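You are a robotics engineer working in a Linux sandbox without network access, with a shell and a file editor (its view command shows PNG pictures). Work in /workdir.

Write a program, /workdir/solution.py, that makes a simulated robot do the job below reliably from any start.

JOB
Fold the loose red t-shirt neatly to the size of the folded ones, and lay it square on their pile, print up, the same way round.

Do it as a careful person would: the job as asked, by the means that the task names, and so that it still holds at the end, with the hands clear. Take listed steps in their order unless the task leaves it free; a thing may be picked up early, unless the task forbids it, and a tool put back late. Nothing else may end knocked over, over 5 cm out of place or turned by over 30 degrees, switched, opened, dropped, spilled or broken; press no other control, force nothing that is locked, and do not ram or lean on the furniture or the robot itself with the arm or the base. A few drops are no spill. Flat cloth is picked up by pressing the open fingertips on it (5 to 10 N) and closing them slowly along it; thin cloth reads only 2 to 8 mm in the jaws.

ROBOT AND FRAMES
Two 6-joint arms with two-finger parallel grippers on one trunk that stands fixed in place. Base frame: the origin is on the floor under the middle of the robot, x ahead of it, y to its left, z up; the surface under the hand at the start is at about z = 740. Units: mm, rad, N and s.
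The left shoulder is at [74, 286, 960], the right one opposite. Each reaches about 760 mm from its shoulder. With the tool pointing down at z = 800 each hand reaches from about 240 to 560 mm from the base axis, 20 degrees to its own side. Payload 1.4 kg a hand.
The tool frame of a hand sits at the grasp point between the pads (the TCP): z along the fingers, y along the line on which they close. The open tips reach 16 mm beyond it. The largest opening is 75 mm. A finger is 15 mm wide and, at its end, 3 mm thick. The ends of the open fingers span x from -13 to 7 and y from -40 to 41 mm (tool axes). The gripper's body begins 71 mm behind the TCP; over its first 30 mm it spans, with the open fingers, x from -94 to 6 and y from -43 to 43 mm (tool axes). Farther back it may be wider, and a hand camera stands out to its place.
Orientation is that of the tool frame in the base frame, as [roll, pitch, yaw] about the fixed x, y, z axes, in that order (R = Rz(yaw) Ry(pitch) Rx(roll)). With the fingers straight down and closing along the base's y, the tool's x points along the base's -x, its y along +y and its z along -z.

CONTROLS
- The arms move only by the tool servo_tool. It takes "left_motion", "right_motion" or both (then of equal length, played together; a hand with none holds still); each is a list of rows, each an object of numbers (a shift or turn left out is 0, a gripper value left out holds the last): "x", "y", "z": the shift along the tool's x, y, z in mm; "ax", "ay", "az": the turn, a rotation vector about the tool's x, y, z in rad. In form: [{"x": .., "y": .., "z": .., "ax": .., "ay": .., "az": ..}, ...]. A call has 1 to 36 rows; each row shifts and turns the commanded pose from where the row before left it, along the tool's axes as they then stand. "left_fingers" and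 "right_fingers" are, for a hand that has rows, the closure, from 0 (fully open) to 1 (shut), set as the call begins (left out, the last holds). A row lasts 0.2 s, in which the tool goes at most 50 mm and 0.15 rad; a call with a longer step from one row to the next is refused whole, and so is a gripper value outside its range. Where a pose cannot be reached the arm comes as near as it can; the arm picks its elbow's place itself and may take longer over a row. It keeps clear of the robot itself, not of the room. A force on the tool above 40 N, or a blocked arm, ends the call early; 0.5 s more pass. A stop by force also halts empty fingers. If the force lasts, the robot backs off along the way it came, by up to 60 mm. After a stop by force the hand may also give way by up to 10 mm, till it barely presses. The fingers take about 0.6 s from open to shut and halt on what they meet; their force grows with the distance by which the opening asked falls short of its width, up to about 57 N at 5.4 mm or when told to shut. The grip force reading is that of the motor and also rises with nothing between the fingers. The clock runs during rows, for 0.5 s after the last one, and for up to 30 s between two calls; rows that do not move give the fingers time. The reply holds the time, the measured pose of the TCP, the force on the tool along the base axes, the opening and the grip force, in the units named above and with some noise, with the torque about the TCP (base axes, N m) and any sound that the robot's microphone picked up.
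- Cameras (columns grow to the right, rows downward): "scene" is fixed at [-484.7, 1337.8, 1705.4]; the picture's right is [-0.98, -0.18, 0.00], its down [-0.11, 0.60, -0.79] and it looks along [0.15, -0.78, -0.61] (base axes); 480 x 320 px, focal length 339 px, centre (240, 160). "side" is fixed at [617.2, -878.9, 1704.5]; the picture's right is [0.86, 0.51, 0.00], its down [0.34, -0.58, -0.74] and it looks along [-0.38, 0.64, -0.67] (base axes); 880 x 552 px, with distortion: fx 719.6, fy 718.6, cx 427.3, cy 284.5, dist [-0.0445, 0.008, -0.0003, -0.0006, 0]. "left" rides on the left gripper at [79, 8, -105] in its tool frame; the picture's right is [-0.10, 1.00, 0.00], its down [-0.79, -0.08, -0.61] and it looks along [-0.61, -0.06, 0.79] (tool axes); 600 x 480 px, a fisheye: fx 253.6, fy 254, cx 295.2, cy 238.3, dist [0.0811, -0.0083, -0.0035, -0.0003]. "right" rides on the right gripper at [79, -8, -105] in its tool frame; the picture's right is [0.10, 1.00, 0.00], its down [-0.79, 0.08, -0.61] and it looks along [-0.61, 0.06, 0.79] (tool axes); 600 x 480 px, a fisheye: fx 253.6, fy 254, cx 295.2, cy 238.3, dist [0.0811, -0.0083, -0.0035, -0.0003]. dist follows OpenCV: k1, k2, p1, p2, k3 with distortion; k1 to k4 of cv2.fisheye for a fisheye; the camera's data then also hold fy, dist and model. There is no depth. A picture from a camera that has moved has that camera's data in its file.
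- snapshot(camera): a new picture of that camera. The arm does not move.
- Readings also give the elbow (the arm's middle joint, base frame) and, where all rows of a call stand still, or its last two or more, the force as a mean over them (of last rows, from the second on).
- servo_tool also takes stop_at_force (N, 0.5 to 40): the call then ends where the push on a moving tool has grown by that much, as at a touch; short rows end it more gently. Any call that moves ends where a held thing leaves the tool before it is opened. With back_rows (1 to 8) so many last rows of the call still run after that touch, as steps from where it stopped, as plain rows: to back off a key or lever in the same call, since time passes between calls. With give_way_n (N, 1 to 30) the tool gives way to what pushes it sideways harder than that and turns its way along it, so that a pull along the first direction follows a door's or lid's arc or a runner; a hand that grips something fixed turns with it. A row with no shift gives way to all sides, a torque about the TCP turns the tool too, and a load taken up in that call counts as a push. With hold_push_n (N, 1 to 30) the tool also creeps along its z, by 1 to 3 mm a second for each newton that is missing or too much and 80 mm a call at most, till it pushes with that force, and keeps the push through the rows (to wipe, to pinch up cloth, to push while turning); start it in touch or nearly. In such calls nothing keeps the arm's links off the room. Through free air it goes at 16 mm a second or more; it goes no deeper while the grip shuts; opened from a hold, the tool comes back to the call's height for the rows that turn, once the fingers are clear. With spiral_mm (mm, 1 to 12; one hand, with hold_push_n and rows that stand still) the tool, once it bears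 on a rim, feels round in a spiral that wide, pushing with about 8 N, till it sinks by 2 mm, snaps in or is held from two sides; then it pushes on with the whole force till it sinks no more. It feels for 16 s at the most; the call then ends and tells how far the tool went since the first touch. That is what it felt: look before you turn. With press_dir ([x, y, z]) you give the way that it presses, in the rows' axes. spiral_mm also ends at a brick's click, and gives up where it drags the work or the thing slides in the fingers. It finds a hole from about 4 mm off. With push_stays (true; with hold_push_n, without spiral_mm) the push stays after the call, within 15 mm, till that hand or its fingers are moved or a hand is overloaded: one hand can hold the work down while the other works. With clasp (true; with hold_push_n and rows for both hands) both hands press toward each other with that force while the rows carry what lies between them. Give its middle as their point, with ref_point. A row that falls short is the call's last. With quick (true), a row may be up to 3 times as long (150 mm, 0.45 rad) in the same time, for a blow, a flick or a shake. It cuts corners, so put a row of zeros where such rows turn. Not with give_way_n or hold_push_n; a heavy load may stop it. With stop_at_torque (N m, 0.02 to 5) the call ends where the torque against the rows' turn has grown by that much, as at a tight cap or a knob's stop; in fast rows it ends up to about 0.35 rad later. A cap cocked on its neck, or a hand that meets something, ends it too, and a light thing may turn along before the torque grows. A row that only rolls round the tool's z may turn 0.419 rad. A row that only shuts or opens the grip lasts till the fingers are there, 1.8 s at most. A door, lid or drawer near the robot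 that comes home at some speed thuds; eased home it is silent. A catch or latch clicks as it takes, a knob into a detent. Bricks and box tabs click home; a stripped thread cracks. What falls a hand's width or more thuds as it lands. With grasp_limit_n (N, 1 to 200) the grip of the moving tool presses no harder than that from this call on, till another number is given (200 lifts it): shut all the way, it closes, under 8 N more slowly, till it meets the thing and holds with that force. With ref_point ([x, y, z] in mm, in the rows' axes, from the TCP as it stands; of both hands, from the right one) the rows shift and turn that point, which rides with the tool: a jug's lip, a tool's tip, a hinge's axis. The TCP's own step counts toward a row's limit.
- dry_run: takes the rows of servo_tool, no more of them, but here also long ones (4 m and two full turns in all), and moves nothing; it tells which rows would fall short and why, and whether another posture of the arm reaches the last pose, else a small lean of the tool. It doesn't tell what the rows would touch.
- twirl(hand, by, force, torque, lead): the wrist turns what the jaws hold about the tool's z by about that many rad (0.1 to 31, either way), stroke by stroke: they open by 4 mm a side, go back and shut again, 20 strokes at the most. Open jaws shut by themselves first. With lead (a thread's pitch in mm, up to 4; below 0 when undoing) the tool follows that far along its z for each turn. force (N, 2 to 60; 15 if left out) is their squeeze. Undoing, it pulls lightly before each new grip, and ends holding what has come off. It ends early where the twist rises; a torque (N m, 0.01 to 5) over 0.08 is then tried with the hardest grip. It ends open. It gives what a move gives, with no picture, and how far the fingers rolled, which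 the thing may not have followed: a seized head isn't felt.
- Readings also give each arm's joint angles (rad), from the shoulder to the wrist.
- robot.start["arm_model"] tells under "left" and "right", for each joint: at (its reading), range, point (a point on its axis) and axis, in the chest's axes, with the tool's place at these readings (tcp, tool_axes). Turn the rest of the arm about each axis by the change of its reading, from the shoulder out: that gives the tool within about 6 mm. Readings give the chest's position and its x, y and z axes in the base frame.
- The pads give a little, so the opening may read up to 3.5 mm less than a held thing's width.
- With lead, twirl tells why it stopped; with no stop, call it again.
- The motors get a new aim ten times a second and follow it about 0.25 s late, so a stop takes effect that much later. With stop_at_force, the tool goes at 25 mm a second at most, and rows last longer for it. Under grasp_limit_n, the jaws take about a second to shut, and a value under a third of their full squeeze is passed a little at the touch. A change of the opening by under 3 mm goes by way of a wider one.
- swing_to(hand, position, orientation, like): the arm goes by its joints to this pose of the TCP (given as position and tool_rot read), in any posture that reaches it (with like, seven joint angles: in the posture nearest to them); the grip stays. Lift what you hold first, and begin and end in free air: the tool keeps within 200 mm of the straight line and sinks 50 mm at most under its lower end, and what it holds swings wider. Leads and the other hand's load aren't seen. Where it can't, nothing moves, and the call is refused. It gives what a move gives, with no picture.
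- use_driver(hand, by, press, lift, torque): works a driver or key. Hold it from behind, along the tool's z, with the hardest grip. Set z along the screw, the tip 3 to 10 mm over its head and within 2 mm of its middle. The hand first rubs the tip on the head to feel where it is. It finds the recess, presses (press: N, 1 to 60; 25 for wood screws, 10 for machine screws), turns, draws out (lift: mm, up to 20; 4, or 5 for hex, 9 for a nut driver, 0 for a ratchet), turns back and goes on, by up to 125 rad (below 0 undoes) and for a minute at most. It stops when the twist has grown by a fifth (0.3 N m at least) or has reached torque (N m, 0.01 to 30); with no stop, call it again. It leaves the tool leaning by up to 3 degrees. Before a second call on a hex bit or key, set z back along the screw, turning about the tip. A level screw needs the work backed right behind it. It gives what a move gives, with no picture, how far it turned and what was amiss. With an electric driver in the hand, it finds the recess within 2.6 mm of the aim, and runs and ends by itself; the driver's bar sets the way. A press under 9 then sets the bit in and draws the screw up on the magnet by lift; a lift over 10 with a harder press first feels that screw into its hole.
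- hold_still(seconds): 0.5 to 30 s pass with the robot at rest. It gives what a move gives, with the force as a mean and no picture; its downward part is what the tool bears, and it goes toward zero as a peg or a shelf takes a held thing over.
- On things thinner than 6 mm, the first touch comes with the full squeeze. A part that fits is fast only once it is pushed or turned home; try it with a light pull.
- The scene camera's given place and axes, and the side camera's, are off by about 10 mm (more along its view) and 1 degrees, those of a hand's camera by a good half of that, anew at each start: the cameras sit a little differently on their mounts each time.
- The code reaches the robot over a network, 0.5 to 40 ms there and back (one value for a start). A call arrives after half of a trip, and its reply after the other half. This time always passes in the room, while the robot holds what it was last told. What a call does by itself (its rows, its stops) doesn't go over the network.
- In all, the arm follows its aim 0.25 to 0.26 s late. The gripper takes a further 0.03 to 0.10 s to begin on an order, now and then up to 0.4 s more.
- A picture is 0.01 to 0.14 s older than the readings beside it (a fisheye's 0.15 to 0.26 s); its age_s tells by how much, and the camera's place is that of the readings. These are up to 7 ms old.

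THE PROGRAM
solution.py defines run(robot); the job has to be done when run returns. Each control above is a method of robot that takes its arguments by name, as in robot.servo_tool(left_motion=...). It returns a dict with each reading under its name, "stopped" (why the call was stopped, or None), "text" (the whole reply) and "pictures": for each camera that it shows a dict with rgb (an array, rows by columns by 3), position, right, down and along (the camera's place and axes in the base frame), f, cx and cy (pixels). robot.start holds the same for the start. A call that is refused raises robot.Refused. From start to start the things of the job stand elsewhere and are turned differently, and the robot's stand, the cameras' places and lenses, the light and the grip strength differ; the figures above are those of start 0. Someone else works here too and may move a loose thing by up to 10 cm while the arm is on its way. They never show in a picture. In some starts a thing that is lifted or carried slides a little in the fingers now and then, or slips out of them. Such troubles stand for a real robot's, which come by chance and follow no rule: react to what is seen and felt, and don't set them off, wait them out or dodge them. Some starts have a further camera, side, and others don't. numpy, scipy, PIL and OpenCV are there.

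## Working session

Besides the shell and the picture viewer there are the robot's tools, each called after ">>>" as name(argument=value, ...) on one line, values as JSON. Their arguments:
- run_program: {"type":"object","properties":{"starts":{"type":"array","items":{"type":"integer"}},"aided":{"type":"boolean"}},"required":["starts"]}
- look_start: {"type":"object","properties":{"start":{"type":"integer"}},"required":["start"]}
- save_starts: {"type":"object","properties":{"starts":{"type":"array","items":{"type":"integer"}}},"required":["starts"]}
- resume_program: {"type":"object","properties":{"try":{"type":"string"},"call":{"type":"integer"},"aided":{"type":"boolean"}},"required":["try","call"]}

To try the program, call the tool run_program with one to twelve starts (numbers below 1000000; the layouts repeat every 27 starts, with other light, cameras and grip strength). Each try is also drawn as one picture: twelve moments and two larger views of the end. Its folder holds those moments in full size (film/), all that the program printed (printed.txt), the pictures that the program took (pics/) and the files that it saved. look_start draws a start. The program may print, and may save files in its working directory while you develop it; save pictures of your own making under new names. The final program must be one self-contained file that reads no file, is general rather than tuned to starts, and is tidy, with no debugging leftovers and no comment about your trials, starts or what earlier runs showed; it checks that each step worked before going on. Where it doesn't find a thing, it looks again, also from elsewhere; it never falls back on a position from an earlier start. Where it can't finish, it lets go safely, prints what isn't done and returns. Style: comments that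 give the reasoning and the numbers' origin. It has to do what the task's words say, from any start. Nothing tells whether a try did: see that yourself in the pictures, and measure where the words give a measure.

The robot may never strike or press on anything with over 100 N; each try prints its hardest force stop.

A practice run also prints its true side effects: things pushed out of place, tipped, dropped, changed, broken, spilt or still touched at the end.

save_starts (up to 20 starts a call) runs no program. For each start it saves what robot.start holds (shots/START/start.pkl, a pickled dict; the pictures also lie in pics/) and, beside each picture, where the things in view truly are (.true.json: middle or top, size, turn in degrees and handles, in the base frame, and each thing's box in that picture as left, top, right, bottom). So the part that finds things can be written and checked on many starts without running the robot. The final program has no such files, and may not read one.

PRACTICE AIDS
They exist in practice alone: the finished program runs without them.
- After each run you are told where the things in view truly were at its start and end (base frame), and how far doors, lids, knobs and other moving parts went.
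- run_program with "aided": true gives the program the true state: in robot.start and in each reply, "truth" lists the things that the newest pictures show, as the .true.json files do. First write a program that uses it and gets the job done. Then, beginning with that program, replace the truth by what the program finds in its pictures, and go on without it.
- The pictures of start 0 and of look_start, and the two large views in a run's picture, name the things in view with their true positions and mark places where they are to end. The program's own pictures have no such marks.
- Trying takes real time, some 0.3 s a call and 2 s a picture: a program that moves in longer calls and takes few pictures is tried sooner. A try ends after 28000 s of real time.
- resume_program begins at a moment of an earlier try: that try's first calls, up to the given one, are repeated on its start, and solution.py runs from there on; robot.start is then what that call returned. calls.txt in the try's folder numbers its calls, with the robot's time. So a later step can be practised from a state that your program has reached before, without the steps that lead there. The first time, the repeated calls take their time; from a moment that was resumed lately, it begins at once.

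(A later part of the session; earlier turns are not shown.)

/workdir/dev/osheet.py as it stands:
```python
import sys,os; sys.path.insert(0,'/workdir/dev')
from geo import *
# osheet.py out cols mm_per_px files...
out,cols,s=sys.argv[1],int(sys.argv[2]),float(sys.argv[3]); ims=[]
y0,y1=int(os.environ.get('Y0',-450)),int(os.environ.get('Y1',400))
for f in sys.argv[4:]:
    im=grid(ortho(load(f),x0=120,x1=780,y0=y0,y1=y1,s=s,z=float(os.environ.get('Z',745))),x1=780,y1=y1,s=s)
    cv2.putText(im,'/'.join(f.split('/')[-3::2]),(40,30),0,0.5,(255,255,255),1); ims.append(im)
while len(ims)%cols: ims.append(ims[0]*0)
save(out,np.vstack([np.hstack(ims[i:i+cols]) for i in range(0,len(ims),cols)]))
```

>>> run_program(starts=[0,6,7,15,1,5,10,20], aided=true)

```text
start 0: the program ran to its end; ended at 92 s after 68 calls; force stops 1, the hardest at 40 N; side effects: none; picture: runs/005_start0/film.png
truly, at the start (base frame, mm): red t-shirt middle [416.0, -30.0, 744.0], its own corners (two of the hem, then the upper outer ends) [[177.0, 99.0, 756.0], [415.0, -131.0, 749.0], [579.0, -242.0, 743.0], [469.0, 28.0, 748.0]], the middle of its top edge [601.0, 24.0, 742.0], 82% lying open; red tape gun middle [355.0, 385.0, 769.0], turned 0.0 degrees; folded red t-shirt middle [400.0, -462.0, 771.0], turned -73.0 degrees; folded red t-shirt middle [409.0, -451.0, 750.0], turned -75.0 degrees
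truly, at the end (base frame, mm): red t-shirt middle [410.0, -459.0, 805.0], its own corners (two of the hem, then the upper outer ends) [[448.0, -340.0, 767.0], [395.0, -505.0, 803.0], [535.0, -474.0, 766.0], [464.0, -365.0, 784.0]], the middle of its top edge [469.0, -476.0, 793.0], 22% lying open; folded red t-shirt middle [400.0, -462.0, 771.0], turned -73.0 degrees; red tape gun middle [355.0, 385.0, 769.0], turned 0.0 degrees; folded red t-shirt middle [409.0, -451.0, 750.0], turned -75.0 degrees; brown carton right wall middle [337.0, 565.0, 744.0], turned to 2.0 degrees (shut 90.0, open 0.0); brown carton right bottom flap middle [259.0, 565.0, 744.0], turned to -0.0 degrees (shut 90.0, open 0.0)
truly, parts that move: brown carton right wall turns from 90 (shut) to 0 (open) degrees: 2 at the start, 2 to 2 on the way, 2 at the end; brown carton right bottom flap turns from 90 (shut) to 0 (open) degrees: -0 at the start, -0 to -0 on the way, -0 at the end; brown carton right top flap turns from 90 (shut) to 0 (open) degrees: -0 at the start, -0 to -0 on the way, -0 at the end; brown carton back top flap turns from 90 (shut) to 0 (open) degrees: 0 at the start, 0 to 0 on the way, 0 at the end; brown carton back wall turns from 90 (shut) to 0 (open) degrees: 178 at the start, 178 to 178 on the way, 178 at the end; brown carton back bottom flap turns from 90 (shut) to 0 (open) degrees: 0 at the start, 0 to 0 on the way, 0 at the end
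layout 0 {'same': 1, 'half': 'hem', 'carry': 'fold', 'gap': 30}
sleeves-hov stopped in row 9 (right hand): the force on the tool passed its limit at 40 N (the readings are from after the stop); the commanded pose is now the measured one ['right hand out of reach, approached as far as the arm can: row 8 (row 8: the arm would meet the other arm; short by 7.0 mm and 0.0 rad)']
sleeves-dn None ['right hand out of reach, approached as far as the arm can: row 3 (row 3: the arm would meet the other arm; short by 6.0 mm and 0.0 rad)']
sleeve None ['left hand out of reach, approached as far as the arm can: row 1 (row 1: the arm would meet the other arm; short by 29.0 mm and 0.017 rad)']
sleeve None ['right hand out of reach, approached as far as the arm can: row 6 (row 6: the arm would meet the other arm; short by 22.0 mm and 0.017 rad)']
half-hov stopped in row 8 (left hand): the arm was blocked (arm near the other arm); the commanded pose is now the measured one []
half-dn None ['left hand out of reach, approached as far as the arm can: row 5 (row 5: the arm would meet the other arm; short by 11.0 mm and 0.017 rad)']
halve stopped in row 1 (left hand): the arm was blocked (arm near the other arm); the commanded pose is now the measured one ['left hand out of reach, approached as far as the arm can: row 1 (row 1: the arm would meet the other arm; short by 21.0 mm and 0.0 rad)', 'right hand out of reach, approached as far as the arm can: row 1 (row 1: the arm would meet the other arm; short by 20.0 mm and 0.0 rad)']

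start 6: the program ran to its end; ended at 94 s after 68 calls; force stops 0; side effects: none; picture: runs/005_start6/film.png
truly, at the start (base frame, mm): red t-shirt middle [398.0, -25.0, 744.0], its own corners (two of the hem, then the upper outer ends) [[217.0, 178.0, 756.0], [362.0, -119.0, 749.0], [479.0, -280.0, 743.0], [468.0, 12.0, 749.0]], the middle of its top edge [591.0, -37.0, 742.0], 82% lying open; folded red t-shirt middle [350.0, -386.0, 771.0], turned -93.0 degrees; folded red t-shirt middle [360.0, -385.0, 750.0], turned -95.0 degrees; red tape gun middle [406.0, 435.0, 769.0], turned 0.0 degrees
truly, at the end (base frame, mm): red t-shirt middle [369.0, -389.0, 804.0], its own corners (two of the hem, then the upper outer ends) [[433.0, -316.0, 784.0], [430.0, -324.0, 784.0], [405.0, -375.0, 782.0], [488.0, -359.0, 763.0]], the middle of its top edge [455.0, -434.0, 792.0], 22% lying open; folded red t-shirt middle [350.0, -386.0, 771.0], turned -93.0 degrees; folded red t-shirt middle [360.0, -385.0, 750.0], turned -95.0 degrees; red tape gun middle [406.0, 435.0, 769.0], turned 0.0 degrees
truly, parts that move: brown carton right top flap turns from 90 (shut) to 0 (open) degrees: -0 at the start, -0 to -0 on the way, -0 at the end
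layout 6 {'same': 1, 'half': 'collar', 'carry': 'fold', 'gap': 30}
sleeves-hov stopped in row 9 (left hand): the arm was blocked (arm near the other arm); the commanded pose is now the measured one ['left hand out of reach, approached as far as the arm can: row 8 (row 8: the arm would meet the other arm; short by 11.0 mm and 0.0 rad)', 'right hand out of reach, approached as far as the arm can: row 8 (row 8: the arm would meet the other arm; short by 13.0 mm and 0.017 rad)']
sleeves-dn None ['left hand out of reach, approached as far as the arm can: row 5 (row 5: the arm would meet the other arm; short by 7.0 mm and 0.0 rad)']
sleeve None ['left hand out of reach, approached as far as the arm can: row 1 (row 1: the arm would meet the other arm; short by 29.0 mm and 0.0 rad)']
sleeve None ['right hand out of reach, approached as far as the arm can: row 7 (row 7: the arm would meet the other arm; short by 5.0 mm and 0.0 rad)']
half-hov stopped in row 12 (left hand): the arm was blocked (arm near the other arm); the commanded pose is now the measured one ['left hand out of reach, approached as far as the arm can: row 11 (row 11: the arm would meet the other arm; short by 13.0 mm and 0.017 rad)', 'right hand out of reach, approached as far as the arm can: row 11 (row 11: the arm would meet the other arm; short by 14.0 mm and 0.017 rad)']
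half-dn None ['left hand out of reach, approached as far as the arm can: row 10 (row 10: the arm would meet the other arm; short by 11.0 mm and 0.035 rad)', 'right hand out of reach, approached as far as the arm can: row 10 (row 10: the arm would meet the other arm; short by 7.0 mm and 0.017 rad)']
halve stopped in row 1 (left hand): the arm was blocked (hand on the other arm); the commanded pose is now the measured one ['left hand out of reach, approached as far as the arm can: row 1 (row 1: the arm would meet the other arm; short by 22.0 mm and 0.0 rad)', 'right hand out of reach, approached as far as the arm can: row 1 (row 1: the arm would meet the other arm; short by 20.0 mm and 0.0 rad)']

start 7: the program ran to its end; ended at 105 s after 76 calls; force stops 0; side effects: none; picture: runs/005_start7/film.png
truly, at the start (base frame, mm): red t-shirt middle [378.0, -34.0, 744.0], its own corners (two of the hem, then the upper outer ends) [[235.0, 197.0, 756.0], [327.0, -121.0, 749.0], [416.0, -299.0, 743.0], [454.0, -9.0, 749.0]], the middle of its top edge [567.0, -78.0, 742.0], 81% lying open; folded red t-shirt middle [399.0, -470.0, 771.0], turned -94.0 degrees; folded red t-shirt middle [409.0, -471.0, 750.0], turned -97.0 degrees; red tape gun middle [356.0, 385.0, 769.0], turned 0.0 degrees
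truly, at the end (base frame, mm): red t-shirt middle [341.0, -443.0, 787.0], its own corners (two of the hem, then the upper outer ends) [[402.0, -251.0, 744.0], [155.0, -365.0, 747.0], [306.0, -517.0, 782.0], [331.0, -447.0, 783.0]], the middle of its top edge [501.0, -489.0, 797.0], 37% lying open; red tape gun middle [356.0, 385.0, 769.0], turned 0.0 degrees; folded red t-shirt middle [399.0, -470.0, 771.0], turned -94.0 degrees; folded red t-shirt middle [409.0, -471.0, 750.0], turned -97.0 degrees; brown carton right wall middle [337.0, 565.0, 744.0], turned to 2.0 degrees (shut 90.0, open 0.0)
truly, parts that move: brown carton right wall turns from 90 (shut) to 0 (open) degrees: 2 at the start, 2 to 2 on the way, 2 at the end; brown carton right bottom flap turns from 90 (shut) to 0 (open) degrees: -0 at the start, -0 to -0 on the way, -0 at the end; brown carton right top flap turns from 90 (shut) to 0 (open) degrees: -0 at the start, -0 to -0 on the way, -0 at the end; brown carton back top flap turns from 90 (shut) to 0 (open) degrees: 0 at the start, 0 to 0 on the way, 0 at the end; brown carton back bottom flap turns from 90 (shut) to 0 (open) degrees: 0 at the start, 0 to 0 on the way, 0 at the end; brown carton back wall turns from 90 (shut) to 0 (open) degrees: 178 at the start, 178 to 178 on the way, 178 at the end
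layout 7 {'same': 0, 'half': 'hem', 'carry': 'open', 'gap': 30}
sleeves-hov None ['left hand out of reach, approached as far as the arm can: row 8 (row 8: the arm would meet the other arm; short by 14.0 mm and 0.0 rad)', 'right hand out of reach, approached as far as the arm can: row 8 (row 8: the arm would meet the other arm; short by 12.0 mm and 0.017 rad)']
sleeves-dn stopped in row 1 (left hand): the arm was blocked (hand on the other arm); the commanded pose is now the measured one ['left hand out of reach, approached as far as the arm can: row 1 (row 1: the arm would meet the other arm; short by 7.0 mm and 0.0 rad)', 'right hand out of reach, approached as far as the arm can: row 1 (row 1: the arm would meet the other arm; short by 7.0 mm and 0.0 rad)']
sleeve None ['left hand out of reach, approached as far as the arm can: row 1 (row 1: the arm would meet the other arm; short by 5.0 mm and 0.0 rad)']
sleeve None ['right hand out of reach, approached as far as the arm can: row 8 (row 8: the arm would meet the other arm; short by 7.0 mm and 0.0 rad)']
half-hov None ['right hand out of reach, approached as far as the arm can: row 9 (row 9: the arm would meet the other arm; short by 28.0 mm and 0.035 rad)']
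half-dn None ['right hand out of reach, approached as far as the arm can: row 1 (row 1: the arm would meet the other arm; short by 12.0 mm and 0.0 rad)']
halve None ['right hand out of reach, approached as far as the arm can: row 1 (row 1: the arm would meet the other arm; short by 20.0 mm and 0.0 rad)']
up None ["left hand out of reach, approached as far as the arm can: row 2 (row 2: the arm would meet the robot's body; short by 23.0 mm and 0.052 rad)"]
s3 None ["left hand out of reach, approached as far as the arm can: row 1 (row 1: the arm would meet the robot's body; short by 28.0 mm and 0.035 rad)"]

start 15: the program ran to its end; ended at 119 s after 76 calls; force stops 0; side effects: none; picture: runs/005_start15/film.png
truly, at the start (base frame, mm): red t-shirt middle [438.0, 30.0, 744.0], its own corners (two of the hem, then the upper outer ends) [[222.0, 193.0, 756.0], [421.0, -70.0, 749.0], [567.0, -205.0, 743.0], [500.0, 79.0, 749.0]], the middle of its top edge [630.0, 55.0, 742.0], 82% lying open; folded red t-shirt middle [362.0, -412.0, 771.0], turned -84.0 degrees; folded red t-shirt middle [374.0, -404.0, 750.0], turned -86.0 degrees; red tape gun middle [406.0, 435.0, 769.0], turned 0.0 degrees
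truly, at the end (base frame, mm): red t-shirt middle [393.0, -404.0, 802.0], its own corners (two of the hem, then the upper outer ends) [[400.0, -321.0, 783.0], [394.0, -461.0, 783.0], [527.0, -371.0, 741.0], [450.0, -325.0, 784.0]], the middle of its top edge [483.0, -445.0, 783.0], 22% lying open; folded red t-shirt middle [362.0, -412.0, 771.0], turned -84.0 degrees; folded red t-shirt middle [374.0, -404.0, 750.0], turned -86.0 degrees; red tape gun middle [406.0, 435.0, 769.0], turned 0.0 degrees
truly, parts that move: brown carton right top flap turns from 90 (shut) to 0 (open) degrees: -0 at the start, -0 to -0 on the way, -0 at the end; brown carton back top flap turns from 90 (shut) to 0 (open) degrees: 0 at the start, 0 to 0 on the way, 0 at the end; brown carton back wall turns from 90 (shut) to 0 (open) degrees: 178 at the start, 178 to 178 on the way, 178 at the end; brown carton back bottom flap turns from 90 (shut) to 0 (open) degrees: 0 at the start, 0 to 0 on the way, 0 at the end; brown carton right wall turns from 90 (shut) to 0 (open) degrees: 2 at the start, 2 to 2 on the way, 2 at the end
layout 15 {'same': 0, 'half': 'collar', 'carry': 'fold', 'gap': 30}
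sleeves-hov None ['right hand out of reach, approached as far as the arm can: row 11 (row 11: joint 4 at its end (1 is at the shoulder); short by 48.0 mm and 0.14 rad)']
sleeves-dn None ['right hand out of reach, approached as far as the arm can: row 1 (row 1: joint 4 at its end (1 is at the shoulder); short by 11.0 mm and 0.14 rad)']
sleeves-shut None ['right hand out of reach, approached as far as the arm can: row 1 (row 1: joint 4 at its end (1 is at the shoulder); short by 4.0 mm and 0.122 rad)']
sleeve None ['right hand out of reach, approached as far as the arm can: row 1 (row 1: joint 4 at its end (1 is at the shoulder); short by 29.0 mm and 0.087 rad)']
sleeve-open None ['right hand out of reach, approached as far as the arm can: row 1 (row 1: joint 4 at its end (1 is at the shoulder); short by 4.0 mm and 0.122 rad)']
up None ['right hand out of reach, approached as far as the arm can: row 1 (row 1: joint 4 at its end (1 is at the shoulder); short by 3.0 mm and 0.122 rad)']
s2a None ['right hand out of reach, approached as far as the arm can: row 1 (row 1: joint 4 at its end (1 is at the shoulder); short by 4.0 mm and 0.122 rad)']
half-hov None ['left hand out of reach, approached as far as the arm can: row 16 (row 16: the arm would meet the other arm; short by 14.0 mm and 0.017 rad)', 'right hand out of reach, approached as far as the arm can: row 16 (row 16: the arm would meet the other arm; short by 21.0 mm and 0.035 rad)']
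half-dn stopped in row 10 (left hand): the arm was blocked (hand on the other arm); the commanded pose is now the measured one ['right hand out of reach, approached as far as the arm can: row 9 (row 9: the arm would meet the other arm; short by 6.0 mm and 0.035 rad)']
halve None ['left hand out of reach, approached as far as the arm can: row 4 (row 4: the arm would meet the other arm; short by 25.0 mm and 0.0 rad)', 'right hand out of reach, approached as far as the arm can: row 4 (row 4: the arm would meet the other arm; short by 19.0 mm and 0.0 rad)']
s3 None ['left hand out of reach, approached as far as the arm can: row 10 (row 10: joint 4 at its end (1 is at the shoulder); short by 22.0 mm and 0.035 rad)']

start 1: the program ran to its end; ended at 83 s after 68 calls; force stops 0; side effects: none; picture: runs/005_start1/film.png
truly, at the start (base frame, mm): red t-shirt middle [479.0, 29.0, 744.0], its own corners (two of the hem, then the upper outer ends) [[270.0, 201.0, 756.0], [459.0, -70.0, 750.0], [599.0, -211.0, 743.0], [543.0, 76.0, 749.0]], the middle of its top edge [672.0, 46.0, 742.0], 82% lying open; folded red t-shirt middle [442.0, -420.0, 771.0], turned -97.0 degrees; folded red t-shirt middle [452.0, -423.0, 750.0], turned -100.0 degrees; red tape gun middle [406.0, 435.0, 769.0], turned 0.0 degrees
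truly, at the end (base frame, mm): red t-shirt middle [513.0, 153.0, 745.0], its own corners (two of the hem, then the upper outer ends) [[284.0, 295.0, 755.0], [513.0, 58.0, 748.0], [637.0, -72.0, 746.0], [570.0, 213.0, 748.0]], the middle of its top edge [697.0, 180.0, 742.0], 76% lying open; folded red t-shirt middle [442.0, -420.0, 771.0], turned -97.0 degrees; folded red t-shirt middle [452.0, -423.0, 750.0], turned -100.0 degrees; red tape gun middle [406.0, 435.0, 769.0], turned 0.0 degrees
truly, parts that move: brown carton right top flap turns from 90 (shut) to 0 (open) degrees: -0 at the start, -0 to -0 on the way, -0 at the end; brown carton back top flap turns from 90 (shut) to 0 (open) degrees: 0 at the start, 0 to 0 on the way, 0 at the end; brown carton back wall turns from 90 (shut) to 0 (open) degrees: 178 at the start, 178 to 178 on the way, 178 at the end; brown carton right bottom flap turns from 90 (shut) to 0 (open) degrees: -0 at the start, -0 to -0 on the way, -0 at the end; brown carton back bottom flap turns from 90 (shut) to 0 (open) degrees: 0 at the start, 0 to 0 on the way, 0 at the end
n: row 11 (row 11: joint 3, 4 at its end (1 is at the shoulder); short by 18.0 mm and 0.07 rad)']
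sleeves-dn None ['right hand out of reach, approached as far as the arm can: row 1 (row 1: joint 3, 4 at its end (1 is at the shoulder); short by 12.0 mm and 0.122 rad)']
sleeves-shut None ['right hand out of reach, approached as far as the arm can: row 1 (row 1: joint 3, 4 at its end (1 is at the shoulder); short by 3.0 mm and 0.122 rad)']
sleeve None ['right hand out of reach, approached as far as the arm can: row 1 (row 1: joint 3, 4 at its end (1 is at the shoulder); short by 28.0 mm and 0.07 rad)']
sleeve-open None ['right hand out of reach, approached as far as the arm can: row 1 (row 1: joint 3, 4 at its end (1 is at the shoulder); short by 3.0 mm and 0.122 rad)']
up None ['right hand out of reach, approached as far as the arm can: row 1 (row 1: joint 3, 4 at its end (1 is at the shoulder); short by 3.0 mm and 0.122 rad)']
s2 None ['right hand out of reach, approached as far as the arm can: row 1 (row 1: joint 3, 4 at its end (1 is at the shoulder); short by 3.0 mm and 0.122 rad)']
half-hov None ['left hand out of reach, approached as far as the arm can: row 8 (row 8: the arm would meet the other arm; short by 18.0 mm and 0.017 rad)', 'right hand out of reach, approached as far as the arm can: row 8 (row 8: the arm would meet the other arm; short by 11.0 mm and 0.035 rad)']
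half-dn None ['left hand out of reach, approached as far as the arm can: row 1 (row 1: the arm would meet the other arm; short by 10.0 mm and 0.0 rad)', 'right hand out of reach, approached as far as the arm can: row 1 (row 1: the arm would meet the other arm; short by 9.0 mm and 0.017 rad)']
halve None ['left hand out of reach, approached as far as the arm can: row 1 (row 1: the arm would meet the other arm; short by 14.0 mm and 0.0 rad)', 'right hand out of reach, approached as far as the arm can: row 1 (row 1: the arm would meet the other arm; short by 21.0 mm and 0.087 rad)']
packet-hov None ['right hand out of reach, approached as far as the arm can: row 12 (row 12: joint 3, 4 at its end (1 is at the shoulder); short by 46.0 mm and 0.14 rad)']
packet-dn None ['right hand out of reach, approached as far as the arm can: row 1 (row 1: joint 3, 4 at its end (1 is at the shoulder); short by 10.0 mm and 0.122 rad)']
packet-shut None ['right hand out of reach, approached as far as the arm can: row 1 (row 1: joint 3, 4 at its end (1 is at the shoulder); short by 3.0 mm and 0.122 rad)']

start 5: the program ran to its end; ended at 70 s after 63 calls; force stops 0; side effects: child tee is still touched; picture: runs/005_start5/film.png
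truly, at the start (base frame, mm): red t-shirt middle [498.0, 49.0, 744.0], its own corners (two of the hem, then the upper outer ends) [[316.0, 250.0, 756.0], [464.0, -46.0, 750.0], [582.0, -206.0, 743.0], [569.0, 86.0, 749.0]], the middle of its top edge [692.0, 38.0, 742.0], 82% lying open; folded red t-shirt middle [459.0, -414.0, 771.0], turned -74.0 degrees; folded red t-shirt middle [468.0, -402.0, 750.0], turned -77.0 degrees
truly, at the end (base frame, mm): red t-shirt middle [348.0, 270.0, 754.0], its own corners (two of the hem, then the upper outer ends) [[295.0, 407.0, 743.0], [303.0, 177.0, 744.0], [287.0, 240.0, 741.0], [332.0, 223.0, 764.0]], the middle of its top edge [341.0, 369.0, 744.0], 31% lying open; red tape gun middle [406.0, 435.0, 769.0], turned 0.0 degrees; brown carton right bottom flap middle [310.0, 615.0, 744.0], turned to -0.0 degrees (shut 90.0, open 0.0); brown carton right wall middle [387.0, 615.0, 744.0], turned to 2.0 degrees (shut 90.0, open 0.0); brown carton back bottom flap middle [306.0, 650.0, 751.0], turned to 0.0 degrees (shut 90.0, open 0.0); brown carton right top flap middle [464.0, 615.0, 744.0], turned to -0.0 degrees (shut 90.0, open 0.0); brown carton back wall middle [387.0, 650.0, 751.0], turned to 178.0 degrees (shut 90.0, open 0.0); brown carton back top flap middle [468.0, 650.0, 751.0], turned to 0.0 degrees (shut 90.0, open 0.0); brown carton front bottom flap middle [306.0, 790.0, 742.0], turned to 0.0 degrees (shut 90.0, open 0.0); brown carton middle [387.0, 790.0, 742.0], turned -90.0 degrees
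truly, parts that move: brown carton right top flap turns from 90 (shut) to 0 (open) degrees: -0 at the start, -0 to -0 on the way, -0 at the end; brown carton back top flap turns from 90 (shut) to 0 (open) degrees: 0 at the start, 0 to 0 on the way, 0 at the end; brown carton right wall turns from 90 (shut) to 0 (open) degrees: 2 at the start, 2 to 2 on the way, 2 at the end; brown carton back wall turns from 90 (shut) to 0 (open) degrees: 178 at the start, 178 to 178 on the way, 178 at the end; brown carton back bottom flap turns from 90 (shut) to 0 (open) degrees: 0 at the start, 0 to 0 on the way, 0 at the end; brown carton front bottom flap turns from 90 (shut) to 0 (open) degrees: 0 at the start, 0 to 0 on the way, 0 at the end; brown carton left bottom flap turns from 90 (shut) to 0 (open) degrees: 0 at the start, 0 to 0 on the way, 0 at the end; brown carton right bottom flap turns from 90 (shut) to 0 (open) degrees: -0 at the start, -0 to -0 on the way, -0 at the end
layout 5 {'same': 1, 'half': 'collar', 'carry': 'side', 'gap': 22}
sleeves-hov None ["right hand out of reach, approached as far as the arm can: row 13 (row 13: the arm would meet the robot's body; short by 47.0 mm and 0.105 rad)"]
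sleeves-dn None ["right hand out of reach, approached as far as the arm can: row 1 (row 1: the arm would meet the robot's body; short by 14.0 mm and 0.017 rad)"]
sleeve None ["right hand out of reach, approached as far as the arm can: row 1 (row 1: the arm would meet the robot's body; short by 28.0 mm and 0.0 rad)"]
halve None ["right hand out of reach, approached as far as the arm can: row 1 (row 1: the arm would meet the robot's body; short by 16.0 mm and 0.017 rad)"]
up None ["right hand out of reach, approached as far as the arm can: row 1 (row 1: the arm would meet the robot's body; short by 26.0 mm and 0.0 rad)"]
s3 None ["right hand out of reach, approached as far as the arm can: row 1 (row 1: the arm would meet the robot's body; short by 42.0 mm and 0.017 rad)"]
pile None ["right hand out of reach, approached as far as the arm can: row 1 (row 1: the arm would meet the robot's body; short by 41.0 mm and 0.07 rad)"]
packet-hov None ["right hand out of reach, approached as far as the arm can: row 1 (row 1: the arm would meet the robot's body; short by 25.0 mm and 0.122 rad)"]
packet-dn None ["right hand out of reach, approached as far as the arm can: row 1 (row 1: the arm would meet the robot's body; short by 12.0 mm and 0.07 rad)"]
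lift None ["right hand out of reach, approached as far as the arm can: row 1 (row 1: the arm would meet the robot's body; short by 20.0 mm and 0.0 rad)"]
carry None ["right hand out of reach, approached as far as the arm can: row 1 (row 1: the arm would meet the robot's body; short by 30.0 mm and 0.0 rad)"]
up None ["right hand out of reach, approached as far as the arm can: row 1 (row 1: the arm would meet the robot's body; short by 34.0 mm and 0.0 rad)"]
pile None ["right hand out of reach, approached as far as the arm can: row 1 (row 1: the arm would meet the robot's body; short by 39.0 mm and 0.07 rad)"]

start 10: the program ran to its end; ended at 102 s after 76 calls; force stops 0; side effects: none; picture: runs/005_start10/film.png
truly, at the start (base frame, mm): red t-shirt middle [509.0, -50.0, 744.0], its own corners (two of the hem, then the upper outer ends) [[292.0, 113.0, 756.0], [492.0, -150.0, 750.0], [639.0, -285.0, 743.0], [571.0, 0.0, 749.0]], the middle of its top edge [701.0, -25.0, 742.0], 82% lying open; folded red t-shirt middle [394.0, -468.0, 771.0], turned -80.0 degrees; folded red t-shirt middle [405.0, -456.0, 750.0], turned -82.0 degrees; red tape gun middle [406.0, 385.0, 769.0], turned 0.0 degrees
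truly, at the end (base frame, mm): red t-shirt middle [402.0, -456.0, 796.0], its own corners (two of the hem, then the upper outer ends) [[385.0, -392.0, 783.0], [308.0, -501.0, 834.0], [514.0, -472.0, 763.0], [518.0, -381.0, 750.0]], the middle of its top edge [492.0, -357.0, 774.0], 26% lying open; folded red t-shirt middle [394.0, -468.0, 771.0], turned -80.0 degrees; folded red t-shirt middle [405.0, -456.0, 750.0], turned -82.0 degrees; red tape gun middle [406.0, 385.0, 769.0], turned 0.0 degrees; brown carton right bottom flap middle [310.0, 565.0, 744.0], turned to -0.0 degrees (shut 90.0, open 0.0); brown carton right wall middle [387.0, 565.0, 744.0], turned to 2.0 degrees (shut 90.0, open 0.0)
truly, parts that move: brown carton right bottom flap turns from 90 (shut) to 0 (open) degrees: -0 at the start, -0 to -0 on the way, -0 at the end; brown carton right wall turns from 90 (shut) to 0 (open) degrees: 2 at the start, 2 to 2 on the way, 2 at the end; brown carton right top flap turns from 90 (shut) to 0 (open) degrees: -0 at the start, -0 to -0 on the way, -0 at the end; brown carton back top flap turns from 90 (shut) to 0 (open) degrees: 0 at the start, 0 to 0 on the way, 0 at the end; brown carton back wall turns from 90 (shut) to 0 (open) degrees: 178 at the start, 178 to 178 on the way, 178 at the end; brown carton back bottom flap turns from 90 (shut) to 0 (open) degrees: 0 at the start, 0 to 0 on the way, 0 at the end
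layout 10 {'same': 0, 'half': 'hem', 'carry': 'fold', 'gap': 40}
sleeves-hov None ['right hand out of reach, approached as far as the arm can: row 11 (row 11: joint 3, 4 at its end (1 is at the shoulder); short by 15.0 mm and 0.07 rad)']
sleeves-dn None ['right hand out of reach, approached as far as the arm can: row 1 (row 1: joint 3, 4 at its end (1 is at the shoulder); short by 12.0 mm and 0.14 rad)']
sleeves-shut None ['right hand out of reach, approached as far as the arm can: row 1 (row 1: joint 3, 4 at its end (1 is at the shoulder); short by 3.0 mm and 0.122 rad)']
sleeve None ['right hand out of reach, approached as far as the arm can: row 1 (row 1: joint 3, 4 at its end (1 is at the shoulder); short by 27.0 mm and 0.07 rad)']
sleeve-open None ['right hand out of reach, approached as far as the arm can: row 1 (row 1: joint 3, 4 at its end (1 is at the shoulder); short by 3.0 mm and 0.122 rad)']
up None ['right hand out of reach, approached as far as the arm can: row 1 (row 1: joint 3, 4 at its end (1 is at the shoulder); short by 3.0 mm and 0.122 rad)']
s2a None ['right hand out of reach, approached as far as the arm can: row 1 (row 1: joint 3, 4 at its end (1 is at the shoulder); short by 3.0 mm and 0.122 rad)']
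half-hov stopped in row 9 (left hand): the arm was blocked (arm near the other arm); the commanded pose is now the measured one []
half-dn None ['left hand out of reach, approached as far as the arm can: row 6 (row 6: the arm would meet the other arm; short by 4.0 mm and 0.0 rad)']
halve None ['left hand out of reach, approached as far as the arm can: row 1 (row 1: the arm would meet the other arm; short by 22.0 mm and 0.0 rad)', 'right hand out of reach, approached as far as the arm can: row 1 (row 1: the arm would meet the other arm; short by 20.0 mm and 0.07 rad)']

start 20: the program ran to its end; ended at 96 s after 68 calls; force stops 1, the hardest at 40 N; side effects: none; picture: runs/005_start20/film.png
truly, at the start (base frame, mm): red t-shirt middle [452.0, 50.0, 744.0], its own corners (two of the hem, then the upper outer ends) [[267.0, 249.0, 756.0], [418.0, -45.0, 750.0], [539.0, -204.0, 743.0], [522.0, 88.0, 749.0]], the middle of its top edge [645.0, 42.0, 742.0], 82% lying open; red tape gun middle [405.0, 435.0, 769.0], turned 0.0 degrees; folded red t-shirt middle [513.0, -401.0, 771.0], turned -90.0 degrees; folded red t-shirt middle [523.0, -398.0, 750.0], turned -93.0 degrees
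truly, at the end (base frame, mm): red t-shirt middle [396.0, -306.0, 770.0], its own corners (two of the hem, then the upper outer ends) [[402.0, -295.0, 742.0], [583.0, -411.0, 787.0], [330.0, -372.0, 741.0], [321.0, -87.0, 744.0]], the middle of its top edge [274.0, -288.0, 752.0], 41% lying open; folded red t-shirt middle [513.0, -401.0, 771.0], turned -91.0 degrees; red tape gun middle [405.0, 435.0, 769.0], turned 0.0 degrees; folded red t-shirt middle [523.0, -398.0, 750.0], turned -93.0 degrees
truly, parts that move: brown carton right top flap turns from 90 (shut) to 0 (open) degrees: -0 at the start, -0 to -0 on the way, -0 at the end; brown carton back top flap turns from 90 (shut) to 0 (open) degrees: 0 at the start, 0 to 0 on the way, 0 at the end; brown carton back wall turns from 90 (shut) to 0 (open) degrees: 178 at the start, 178 to 178 on the way, 178 at the end; brown carton back bottom flap turns from 90 (shut) to 0 (open) degrees: 0 at the start, 0 to 0 on the way, 0 at the end
layout 20 {'same': 1, 'half': 'collar', 'carry': 'open', 'gap': 40}
sleeves-hov stopped in row 11 (right hand): the force on the tool passed its limit at 40 N (the readings are from after the stop); the commanded pose is now the measured one []
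sleeve None ['right hand out of reach, approached as far as the arm can: row 10 (row 10: the arm would meet the other arm; short by 11.0 mm and 0.035 rad)']
half-hov stopped in row 11 (left hand): the arm was blocked (arm near the other arm); the commanded pose is now the measured one ['left hand out of reach, approached as far as the arm can: row 11 (row 11: the arm would meet the other arm; short by 32.0 mm and 0.035 rad)', 'right hand out of reach, approached as far as the arm can: row 11 (row 11: the arm would meet the other arm; short by 25.0 mm and 0.035 rad)']
halve None ['left hand out of reach, approached as far as the arm can: row 1 (row 1: the arm would meet the other arm; short by 13.0 mm and 0.0 rad)']
```

```bash
cd /workdir; for s in 0 6 7 15 1 5 10 20; do echo == $s; grep -E "hem-shut|cuff-shut|^lay|frame" runs/005_start$s/trace.txt | head -6 | cut -c1-170; grep TRUTH runs/005_start$s/trace.txt | sed -n 2p; done; ls runs/005_start0/pics | grep png
```

```text
== 0
cuff-shut  t=11.3 r=126 l p=[435  77 745] off=[ 6 -3 13] rot=[-0.8 -1.  -0.1] F=[0.9, 0.2, 5.9] gap=3.5 gf=15.0 
hem-shut   t=23.5 r=332 l p=[176  79 745] off=[ 1 -1  7] rot=[-0.4  0.3  0.2] F=[1.9, 0.7, 4.5] gap=1.0 gf=0.1 
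hem-shut   t=23.5 r=332 r p=[ 383 -129  743] off=[2 3 8] rot=[ 0.7 -0.1  0.2] F=[0.5, 0.4, 3.8] gap=0.0 gf=0.7 
lay        t=31.9 r=362 l p=[631 168 768] off=[ 1 -5  6] rot=[-0.5 -0.9 -0.2] F=[-2.4, 0.2, 0.4] gap=0.0 gf=43.6 
lay        t=31.9 r=362 r p=[ 629 -111  767] off=[-1  2  5] rot=[ 0.7 -0.6 -0.1] F=[-3.2, -1.5, -0.7] gap=0.0 gf=0.1 
frame [604.  71.] 9.942486464167386 [array([-404., -129.]), array([-204.,  129.]), array([-57., 258.]), array([-151., -113.])]
   TRUTH [[184.0, 128.0, 757.0], [425.0, -91.0, 752.0], [592.0, -193.0, 741.0], [436.0, 156.0, 751.0]] [604.0, 71.0, 742.0] 768.0 0.84
== 6
cuff-shut  t=10.9 r=145 l p=[451  73 744] off=[ 4  0 13] rot=[-0.5 -0.6 -0.2] F=[0.3, -0.4, 4.9] gap=2.7 gf=15.1 
hem-shut   t=23.2 r=310 l p=[210 162 741] off=[2 1 2] rot=[ 0.  -0.3  0. ] F=[-1.5, 0.0, 1.0] gap=0.0 gf=0.1 
hem-shut   t=23.2 r=310 r p=[ 333 -106  742] off=[1 3 6] rot=[ 1.2  0.1 -0.1] F=[-0.3, 0.5, 2.9] gap=0.0 gf=40.6 
lay        t=30.8 r=335 l p=[629 168 769] off=[-1 -5  7] rot=[-0.5 -0.6 -0.3] F=[-3.1, -0.1, 0.6] gap=0.0 gf=0.0 
lay        t=30.8 r=335 r p=[ 629 -110  768] off=[-1  3  6] rot=[ 0.5 -0.6  0.1] F=[-3.2, -0.8, -0.5] gap=0.0 gf=40.2 
frame [609.   7.] -12.074825800156137 [array([-403., -129.]), array([-200.,  129.]), array([-52., 258.]), array([-149., -103.])]
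   TRUTH [[242.0, 217.0, 755.0], [387.0, -77.0, 749.0], [504.0, -234.0, 741.0], [485.0, 139.0, 748.0]] [609.0, 7.0, 742.0] 769.0 0.84
== 7
cuff-shut  t=11.5 r=208 l p=[449  50 745] off=[ 2 -2 14] rot=[-0.8 -0.7  0.1] F=[0.1, -0.5, 3.2] gap=2.9 gf=25.0 
hem-shut   t=24.3 r=382 l p=[225 182 741] off=[1 2 2] rot=[ 0.1 -0.5 -0.1] F=[0.4, 0.0, 1.0] gap=0.0 gf=0.1 
hem-shut   t=24.3 r=382 r p=[ 300 -103  744] off=[2 3 7] rot=[ 1.1 -0.2  0.3] F=[0.2, -0.7, 4.3] gap=0.0 gf=40.7 
lay        t=32.0 r=406 l p=[632 173 768] off=[2 0 6] rot=[-0.4 -0.8  0. ] F=[-3.3, 0.5, 0.1] gap=0.0 gf=0.0 
lay        t=32.0 r=406 r p=[ 627 -109  769] off=[-3  4  7] rot=[ 0.6 -0.8 -0.1] F=[-3.1, -0.8, 0.5] gap=0.0 gf=40.8 
frame [599. -30.] -19.36626121740687 [array([-399., -132.]), array([-204.,  132.]), array([-56., 261.]), array([-167.,  -96.])]
   TRUTH [[266.0, 227.0, 753.0], [363.0, -87.0, 749.0], [460.0, -258.0, 741.0], [473.0, 116.0, 748.0]] [599.0, -30.0, 742.0] 778.0 0.83
== 15
cuff-shut  t=12.0 r=173 l p=[473 135 743] off=[ 5  1 12] rot=[-0.5 -0.8  0.1] F=[0.4, 0.4, 4.5] gap=2.4 gf=13.7 
hem-shut   t=25.4 r=373 l p=[219 177 742] off=[3 3 3] rot=[ 0.6 -0.6 -0.2] F=[1.6, 2.0, 4.9] gap=0.0 gf=0.6 
hem-shut   t=25.4 r=373 r p=[390 -61 744] off=[ 1  5 11] rot=[ 1.5 -0.1 -0. ] F=[-0.3, -0.3, 3.9] gap=1.0 gf=0.3 
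lay        t=33.3 r=401 l p=[628 173 771] off=[-2  0  9] rot=[-0.2 -0.6  0.1] F=[-3.4, 0.5, 1.1] gap=0.0 gf=0.1 
lay        t=33.3 r=401 r p=[ 627 -108  767] off=[-3  5  5] rot=[ 0.4 -0.5 -0.1] F=[-3.0, -0.7, -0.2] gap=1.0 gf=0.0 
frame [640.  97.] -0.19003505609994742 [array([-400., -131.]), array([-203.,  131.]), array([-60., 260.]), array([-144., -116.])]
   TRUTH [[240.0, 229.0, 755.0], [437.0, -33.0, 750.0], [579.0, -163.0, 741.0], [496.0, 213.0, 756.0]] [640.0, 97.0, 742.0] 766.0 0.84
== 1
cuff-shut  t=6.6 r=58 l p=[519 132 745] off=[ 4 -2 15] rot=[-0.6 -0.8 -0.1] F=[0.0, 0.7, 3.2] gap=3.2 gf=52.8 
hem-shut   t=15.0 r=157 l p=[268 182 741] off=[ 3 -1  3] rot=[-0.1 -0.3 -0.2] F=[0.4, 1.1, 0.2] gap=0.0 gf=39.1 
hem-shut   t=15.0 r=157 r p=[429 -62 740] off=[3 5 9] rot=[ 1.  -0.3 -0.2] F=[-0.3, 0.2, 0.9] gap=0.0 gf=41.0 
lay        t=23.0 r=171 l p=[628 170 766] off=[-2 -3  4] rot=[-0.4 -0.5  0.1] F=[-3.2, 0.4, 0.1] gap=0.0 gf=39.5 
lay        t=23.0 r=171 r p=[ 630 -111  767] off=[0 2 5] rot=[ 0.4 -0.4 -0.1] F=[-2.3, -0.8, 0.4] gap=0.0 gf=40.8 
frame [697. 180.] 0.6717790252116718 [array([-412., -120.]), array([-185.,  120.]), array([-63., 251.]), array([-127.,  -34.])]
   TRUTH [[284.0, 295.0, 755.0], [513.0, 58.0, 748.0], [637.0, -72.0, 746.0], [570.0, 213.0, 748.0]] [697.0, 180.0, 742.0] 765.0 0.76
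== 5
cuff-shut  t=7.2 r=58 l p=[554 144 744] off=[ 5 -3 16] rot=[-0.8 -1.  -0.2] F=[-0.7, -0.9, 5.6] gap=0.4 gf=58.3 
hem-shut   t=15.9 r=225 l p=[313 233 744] off=[6 1 7] rot=[-0.1 -0.9  0. ] F=[-0.2, 0.2, 2.9] gap=1.7 gf=57.8 
hem-shut   t=15.9 r=225 r p=[436 -31 743] off=[ 2  4 12] rot=[ 1.5 -0.5  0.1] F=[1.1, 0.2, 5.1] gap=0.0 gf=44.7 
lay        t=23.9 r=344 l p=[627 172 764] off=[-3 -1  2] rot=[-0.2  0.1  0.3] F=[-3.8, 1.0, -0.4] gap=1.7 gf=57.7 
lay        t=23.9 r=344 r p=[ 630 -110  767] off=[0 3 5] rot=[ 0.5 -0.7  0.1] F=[-3.9, -1.0, -0.4] gap=0.0 gf=44.3 
frame [289. 366.] 93.97249594075066 [array([46.,  5.]), array([-190.,   -5.]), array([-123.,  -10.]), array([-95.,  77.])]
   TRUTH [[291.0, 412.0, 798.0], [297.0, 176.0, 744.0], [288.0, 243.0, 741.0], [372.0, 277.0, 1047.0]] [289.0, 366.0, 847.0] 1081.0 0.25
== 10
cuff-shut  t=7.7 r=67 l p=[552  52 745] off=[ 7 -1 19] rot=[-0.8 -1.5 -0. ] F=[-2.4, 1.1, 3.6] gap=5.0 gf=57.1 
hem-shut   t=16.0 r=159 l p=[292  94 741] off=[ 4 -1  4] rot=[-0.2 -0.5  0. ] F=[0.4, 0.4, -0.3] gap=0.0 gf=43.9 
hem-shut   t=16.0 r=159 r p=[ 463 -145  738] off=[3 2 6] rot=[ 0.6 -0.5 -0. ] F=[-0.1, -0.6, 0.1] gap=0.0 gf=43.8 
lay        t=24.0 r=176 l p=[630 169 765] off=[ 0 -4  3] rot=[-0.3 -0.3 -0.1] F=[-2.4, 0.6, -0.3] gap=0.0 gf=42.9 
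lay        t=24.0 r=176 r p=[ 628 -111  765] off=[-2  2  3] rot=[ 0.1 -0.2  0.1] F=[-3.0, -1.4, -0.1] gap=0.0 gf=43.7 
frame [711.  99.] 1.3322198538696388 [array([-407., -106.]), array([-153.,  106.]), array([-69., 239.]), array([-109.,  -54.])]
   TRUTH [[302.0, 196.0, 754.0], [561.0, -11.0, 750.0], [648.0, -142.0, 743.0], [601.0, 150.0, 758.0]] [711.0, 99.0, 742.0] 775.0 0.66
== 20
cuff-shut  t=6.4 r=41 l p=[505 147 744] off=[ 5 -2 13] rot=[-0.8 -1.  -0.2] F=[2.3, -0.8, 5.2] gap=2.8 gf=59.8 
hem-shut   t=19.4 r=201 l p=[261 231 740] off=[1 0 2] rot=[-0.1 -0.3 -0.1] F=[0.9, 0.0, -0.1] gap=0.0 gf=46.1 
hem-shut   t=19.4 r=201 r p=[391 -32 744] off=[ 4  4 12] rot=[ 1.  -0.6  0. ] F=[0.1, 0.6, 4.1] gap=2.4 gf=11.4 
lay        t=27.2 r=314 l p=[630 169 767] off=[ 0 -4  5] rot=[-0.5 -0.7  0.2] F=[-3.2, 0.2, 0.4] gap=0.0 gf=46.0 
lay        t=27.2 r=314 r p=[ 628 -110  765] off=[-2  3  3] rot=[ 0.3 -0.1 -0.2] F=[-3.2, -1.3, 0.8] gap=2.0 gf=9.2 
frame [ 276. -193.] -157.51404025932132 [array([-156.,  -14.]), array([-404.,   14.]), array([-130.,  152.]), array([-38., 172.])]
   TRUTH [[425.0, -146.0, 743.0], [644.0, -26.0, 743.0], [338.0, -3.0, 747.0], [245.0, -20.0, 741.0]] [276.0, -193.0, 755.0] 785.0 0.41
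000_left.png
000_right.png
000_scene.png
000_side.png
002_left.png
003_right.png
019_side.png
022_side.png
031_left.png
032_right.png
046_left.png
047_right.png
053_side.png
057_left.png
058_right.png
061_right.png
067_side.png
068_left.png
070_side.png
071_left.png
074_side.png
076_side.png
081_right.png
082_side.png
```

View /workdir/runs/005_start0/film.png

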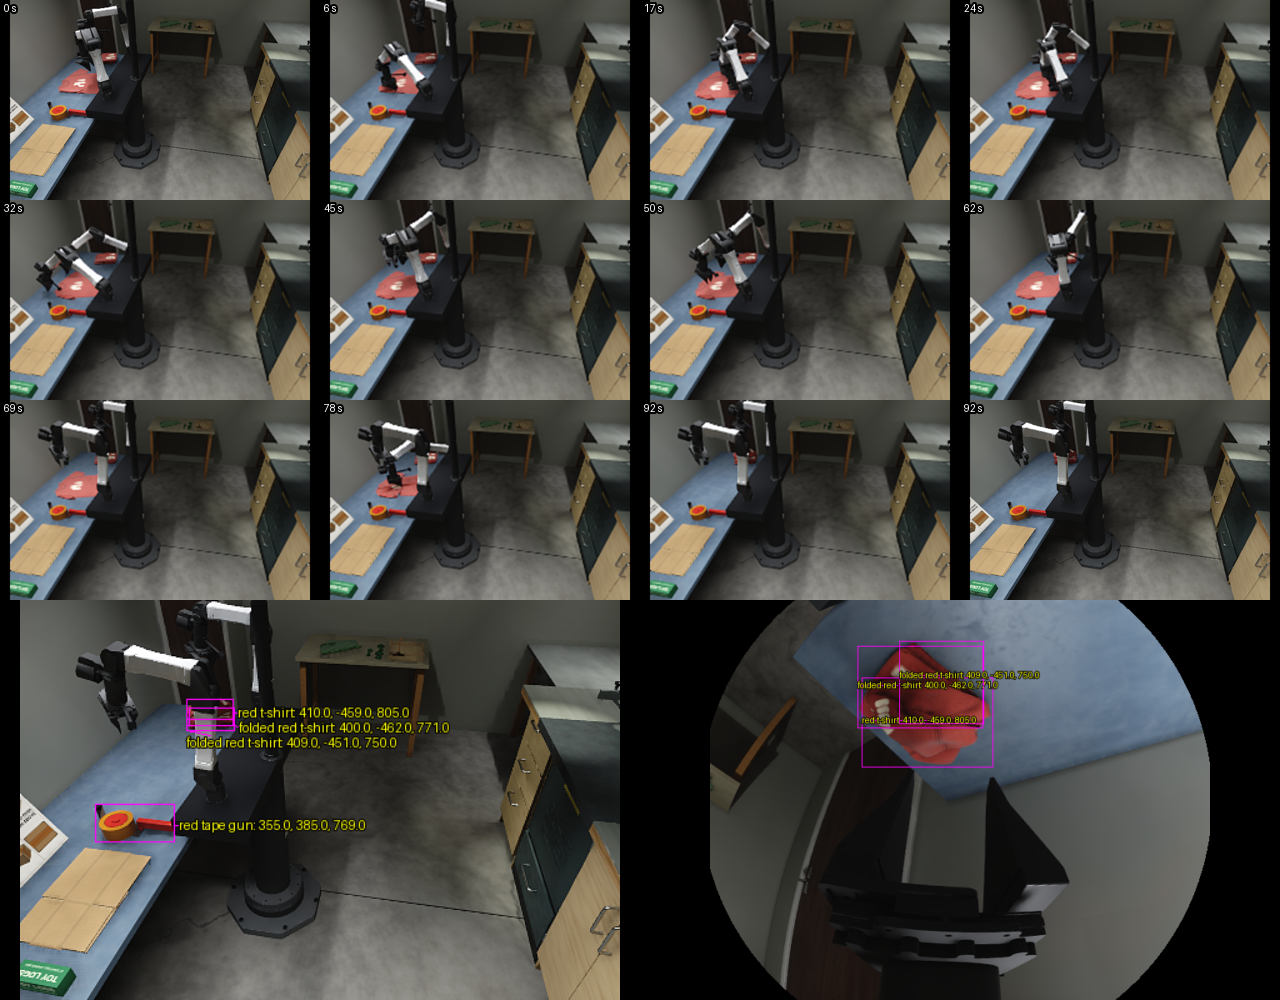

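```bash
cd /workdir; f=""; for s in 0 6 7 15 1 10; do f="$f $(ls runs/005_start$s/pics/*_left.png | sed -n 3p)"; done; Y0=-350 Y1=450 python3 dev/osheet.py view/a.png 3 1.6 $f; grep -E "^cuff|^unfold" runs/005_start{0,6,1,10}/trace.txt | cut -c10-190
```

```text
start0/trace.txt:cuff-hov   t=4.7 r=11 l p=[438  79 770] off=[5 0 8] rot=[-0.2 -1.  -0.4] F=[0.5, 1.1, 1.1] gap=30.1 gf=0.0 
start0/trace.txt:cuff-dn    t=5.8 r=26 l p=[434  80 745] off=[ 6  0 13] rot=[-0.2 -0.8 -0.4] F=[0.3, 0.2, 5.7] gap=30.1 gf=0.0 
start0/trace.txt:cuff-shut  t=11.3 r=126 l p=[435  77 745] off=[ 6 -3 13] rot=[-0.8 -1.  -0.1] F=[0.9, 0.2, 5.9] gap=3.5 gf=15.0 
start0/trace.txt:unfold     t=13.2 r=156 l p=[435 210 760] off=[ 5 -4  8] rot=[-0.2 -1.1  0. ] F=[-0.5, -0.7, 0.9] gap=3.5 gf=14.1 
start0/trace.txt:cuff-open  t=14.1 r=170 l p=[434 211 759] off=[ 5 -4  7] rot=[-0.2 -1.   0.1] F=[0.2, 0.3, 0.6] gap=30.4 gf=0.0 
start6/trace.txt:cuff-hov   t=4.3 r=11 l p=[455  73 770] off=[4 0 8] rot=[-0.5 -0.7 -0.2] F=[0.7, 0.4, 0.3] gap=30.0 gf=0.1 
start6/trace.txt:cuff-dn    t=5.4 r=28 l p=[452  72 744] off=[ 4  0 13] rot=[-0.5 -0.6 -0.2] F=[-0.5, 1.4, 4.6] gap=30.0 gf=0.7 
start6/trace.txt:cuff-shut  t=10.9 r=145 l p=[451  73 744] off=[ 4  0 13] rot=[-0.5 -0.6 -0.2] F=[0.3, -0.4, 4.9] gap=2.7 gf=15.1 
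start6/trace.txt:unfold     t=12.8 r=177 l p=[495 198 760] off=[ 1 -2  8] rot=[-0.1 -0.7 -0.2] F=[-0.3, -1.8, -0.4] gap=2.7 gf=15.0 
start6/trace.txt:cuff-open  t=13.8 r=191 l p=[494 199 757] off=[ 0 -1  5] rot=[-0.1 -0.3 -0.2] F=[0.2, 0.7, -0.7] gap=29.6 gf=0.1 
start1/trace.txt:cuff-hov   t=4.6 r=12 l p=[519 132 771] off=[ 3 -1  9] rot=[-0.6 -0.8 -0.1] F=[-1.3, 1.5, 0.5] gap=22.0 gf=0.0 
start1/trace.txt:cuff-dn    t=5.7 r=26 l p=[519 133 744] off=[ 4 -1 15] rot=[-0.6 -0.8 -0. ] F=[1.6, -0.9, 5.8] gap=22.0 gf=0.1 
start1/trace.txt:cuff-shut  t=6.6 r=58 l p=[519 132 745] off=[ 4 -2 15] rot=[-0.6 -0.8 -0.1] F=[0.0, 0.7, 3.2] gap=3.2 gf=52.8 
start1/trace.txt:unfold     t=8.6 r=128 l p=[544 264 762] off=[ 4 -2 10] rot=[ 0.3 -1.   0.1] F=[-1.2, -0.8, 0.2] gap=3.0 gf=52.8 
start1/trace.txt:cuff-open  t=9.5 r=143 l p=[542 264 759] off=[ 1 -2  7] rot=[ 0.2 -0.6  0.2] F=[0.1, 0.5, -0.4] gap=22.0 gf=0.0 
start10/trace.txt:cuff-hov   t=4.6 r=11 l p=[537  59 764] off=[-5  4  2] rot=[ 0.2  0.8 -0. ] F=[-1.9, 1.5, 1.4] gap=40.0 gf=0.0 
start10/trace.txt:cuff-dn    t=5.7 r=27 l p=[546  55 745] off=[ 1  2 18] rot=[-0.4 -0.4 -0. ] F=[-3.2, 1.8, 6.5] gap=40.0 gf=0.1 
start10/trace.txt:cuff-shut  t=7.7 r=67 l p=[552  52 745] off=[ 7 -1 19] rot=[-0.8 -1.5 -0. ] F=[-2.4, 1.1, 3.6] gap=5.0 gf=57.1 
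start10/trace.txt:unfold     t=9.6 r=124 l p=[561 188 760] off=[ 2 -1  8] rot=[-0.1 -0.8  0.2] F=[-0.3, -0.3, 0.7] gap=5.0 gf=57.5 
start10/trace.txt:cuff-open  t=10.5 r=140 l p=[562 188 760] off=[ 2 -1  8] rot=[-0.1 -0.7  0.3] F=[-0.5, -0.9, 0.8] gap=40.0 gf=0.0 
```

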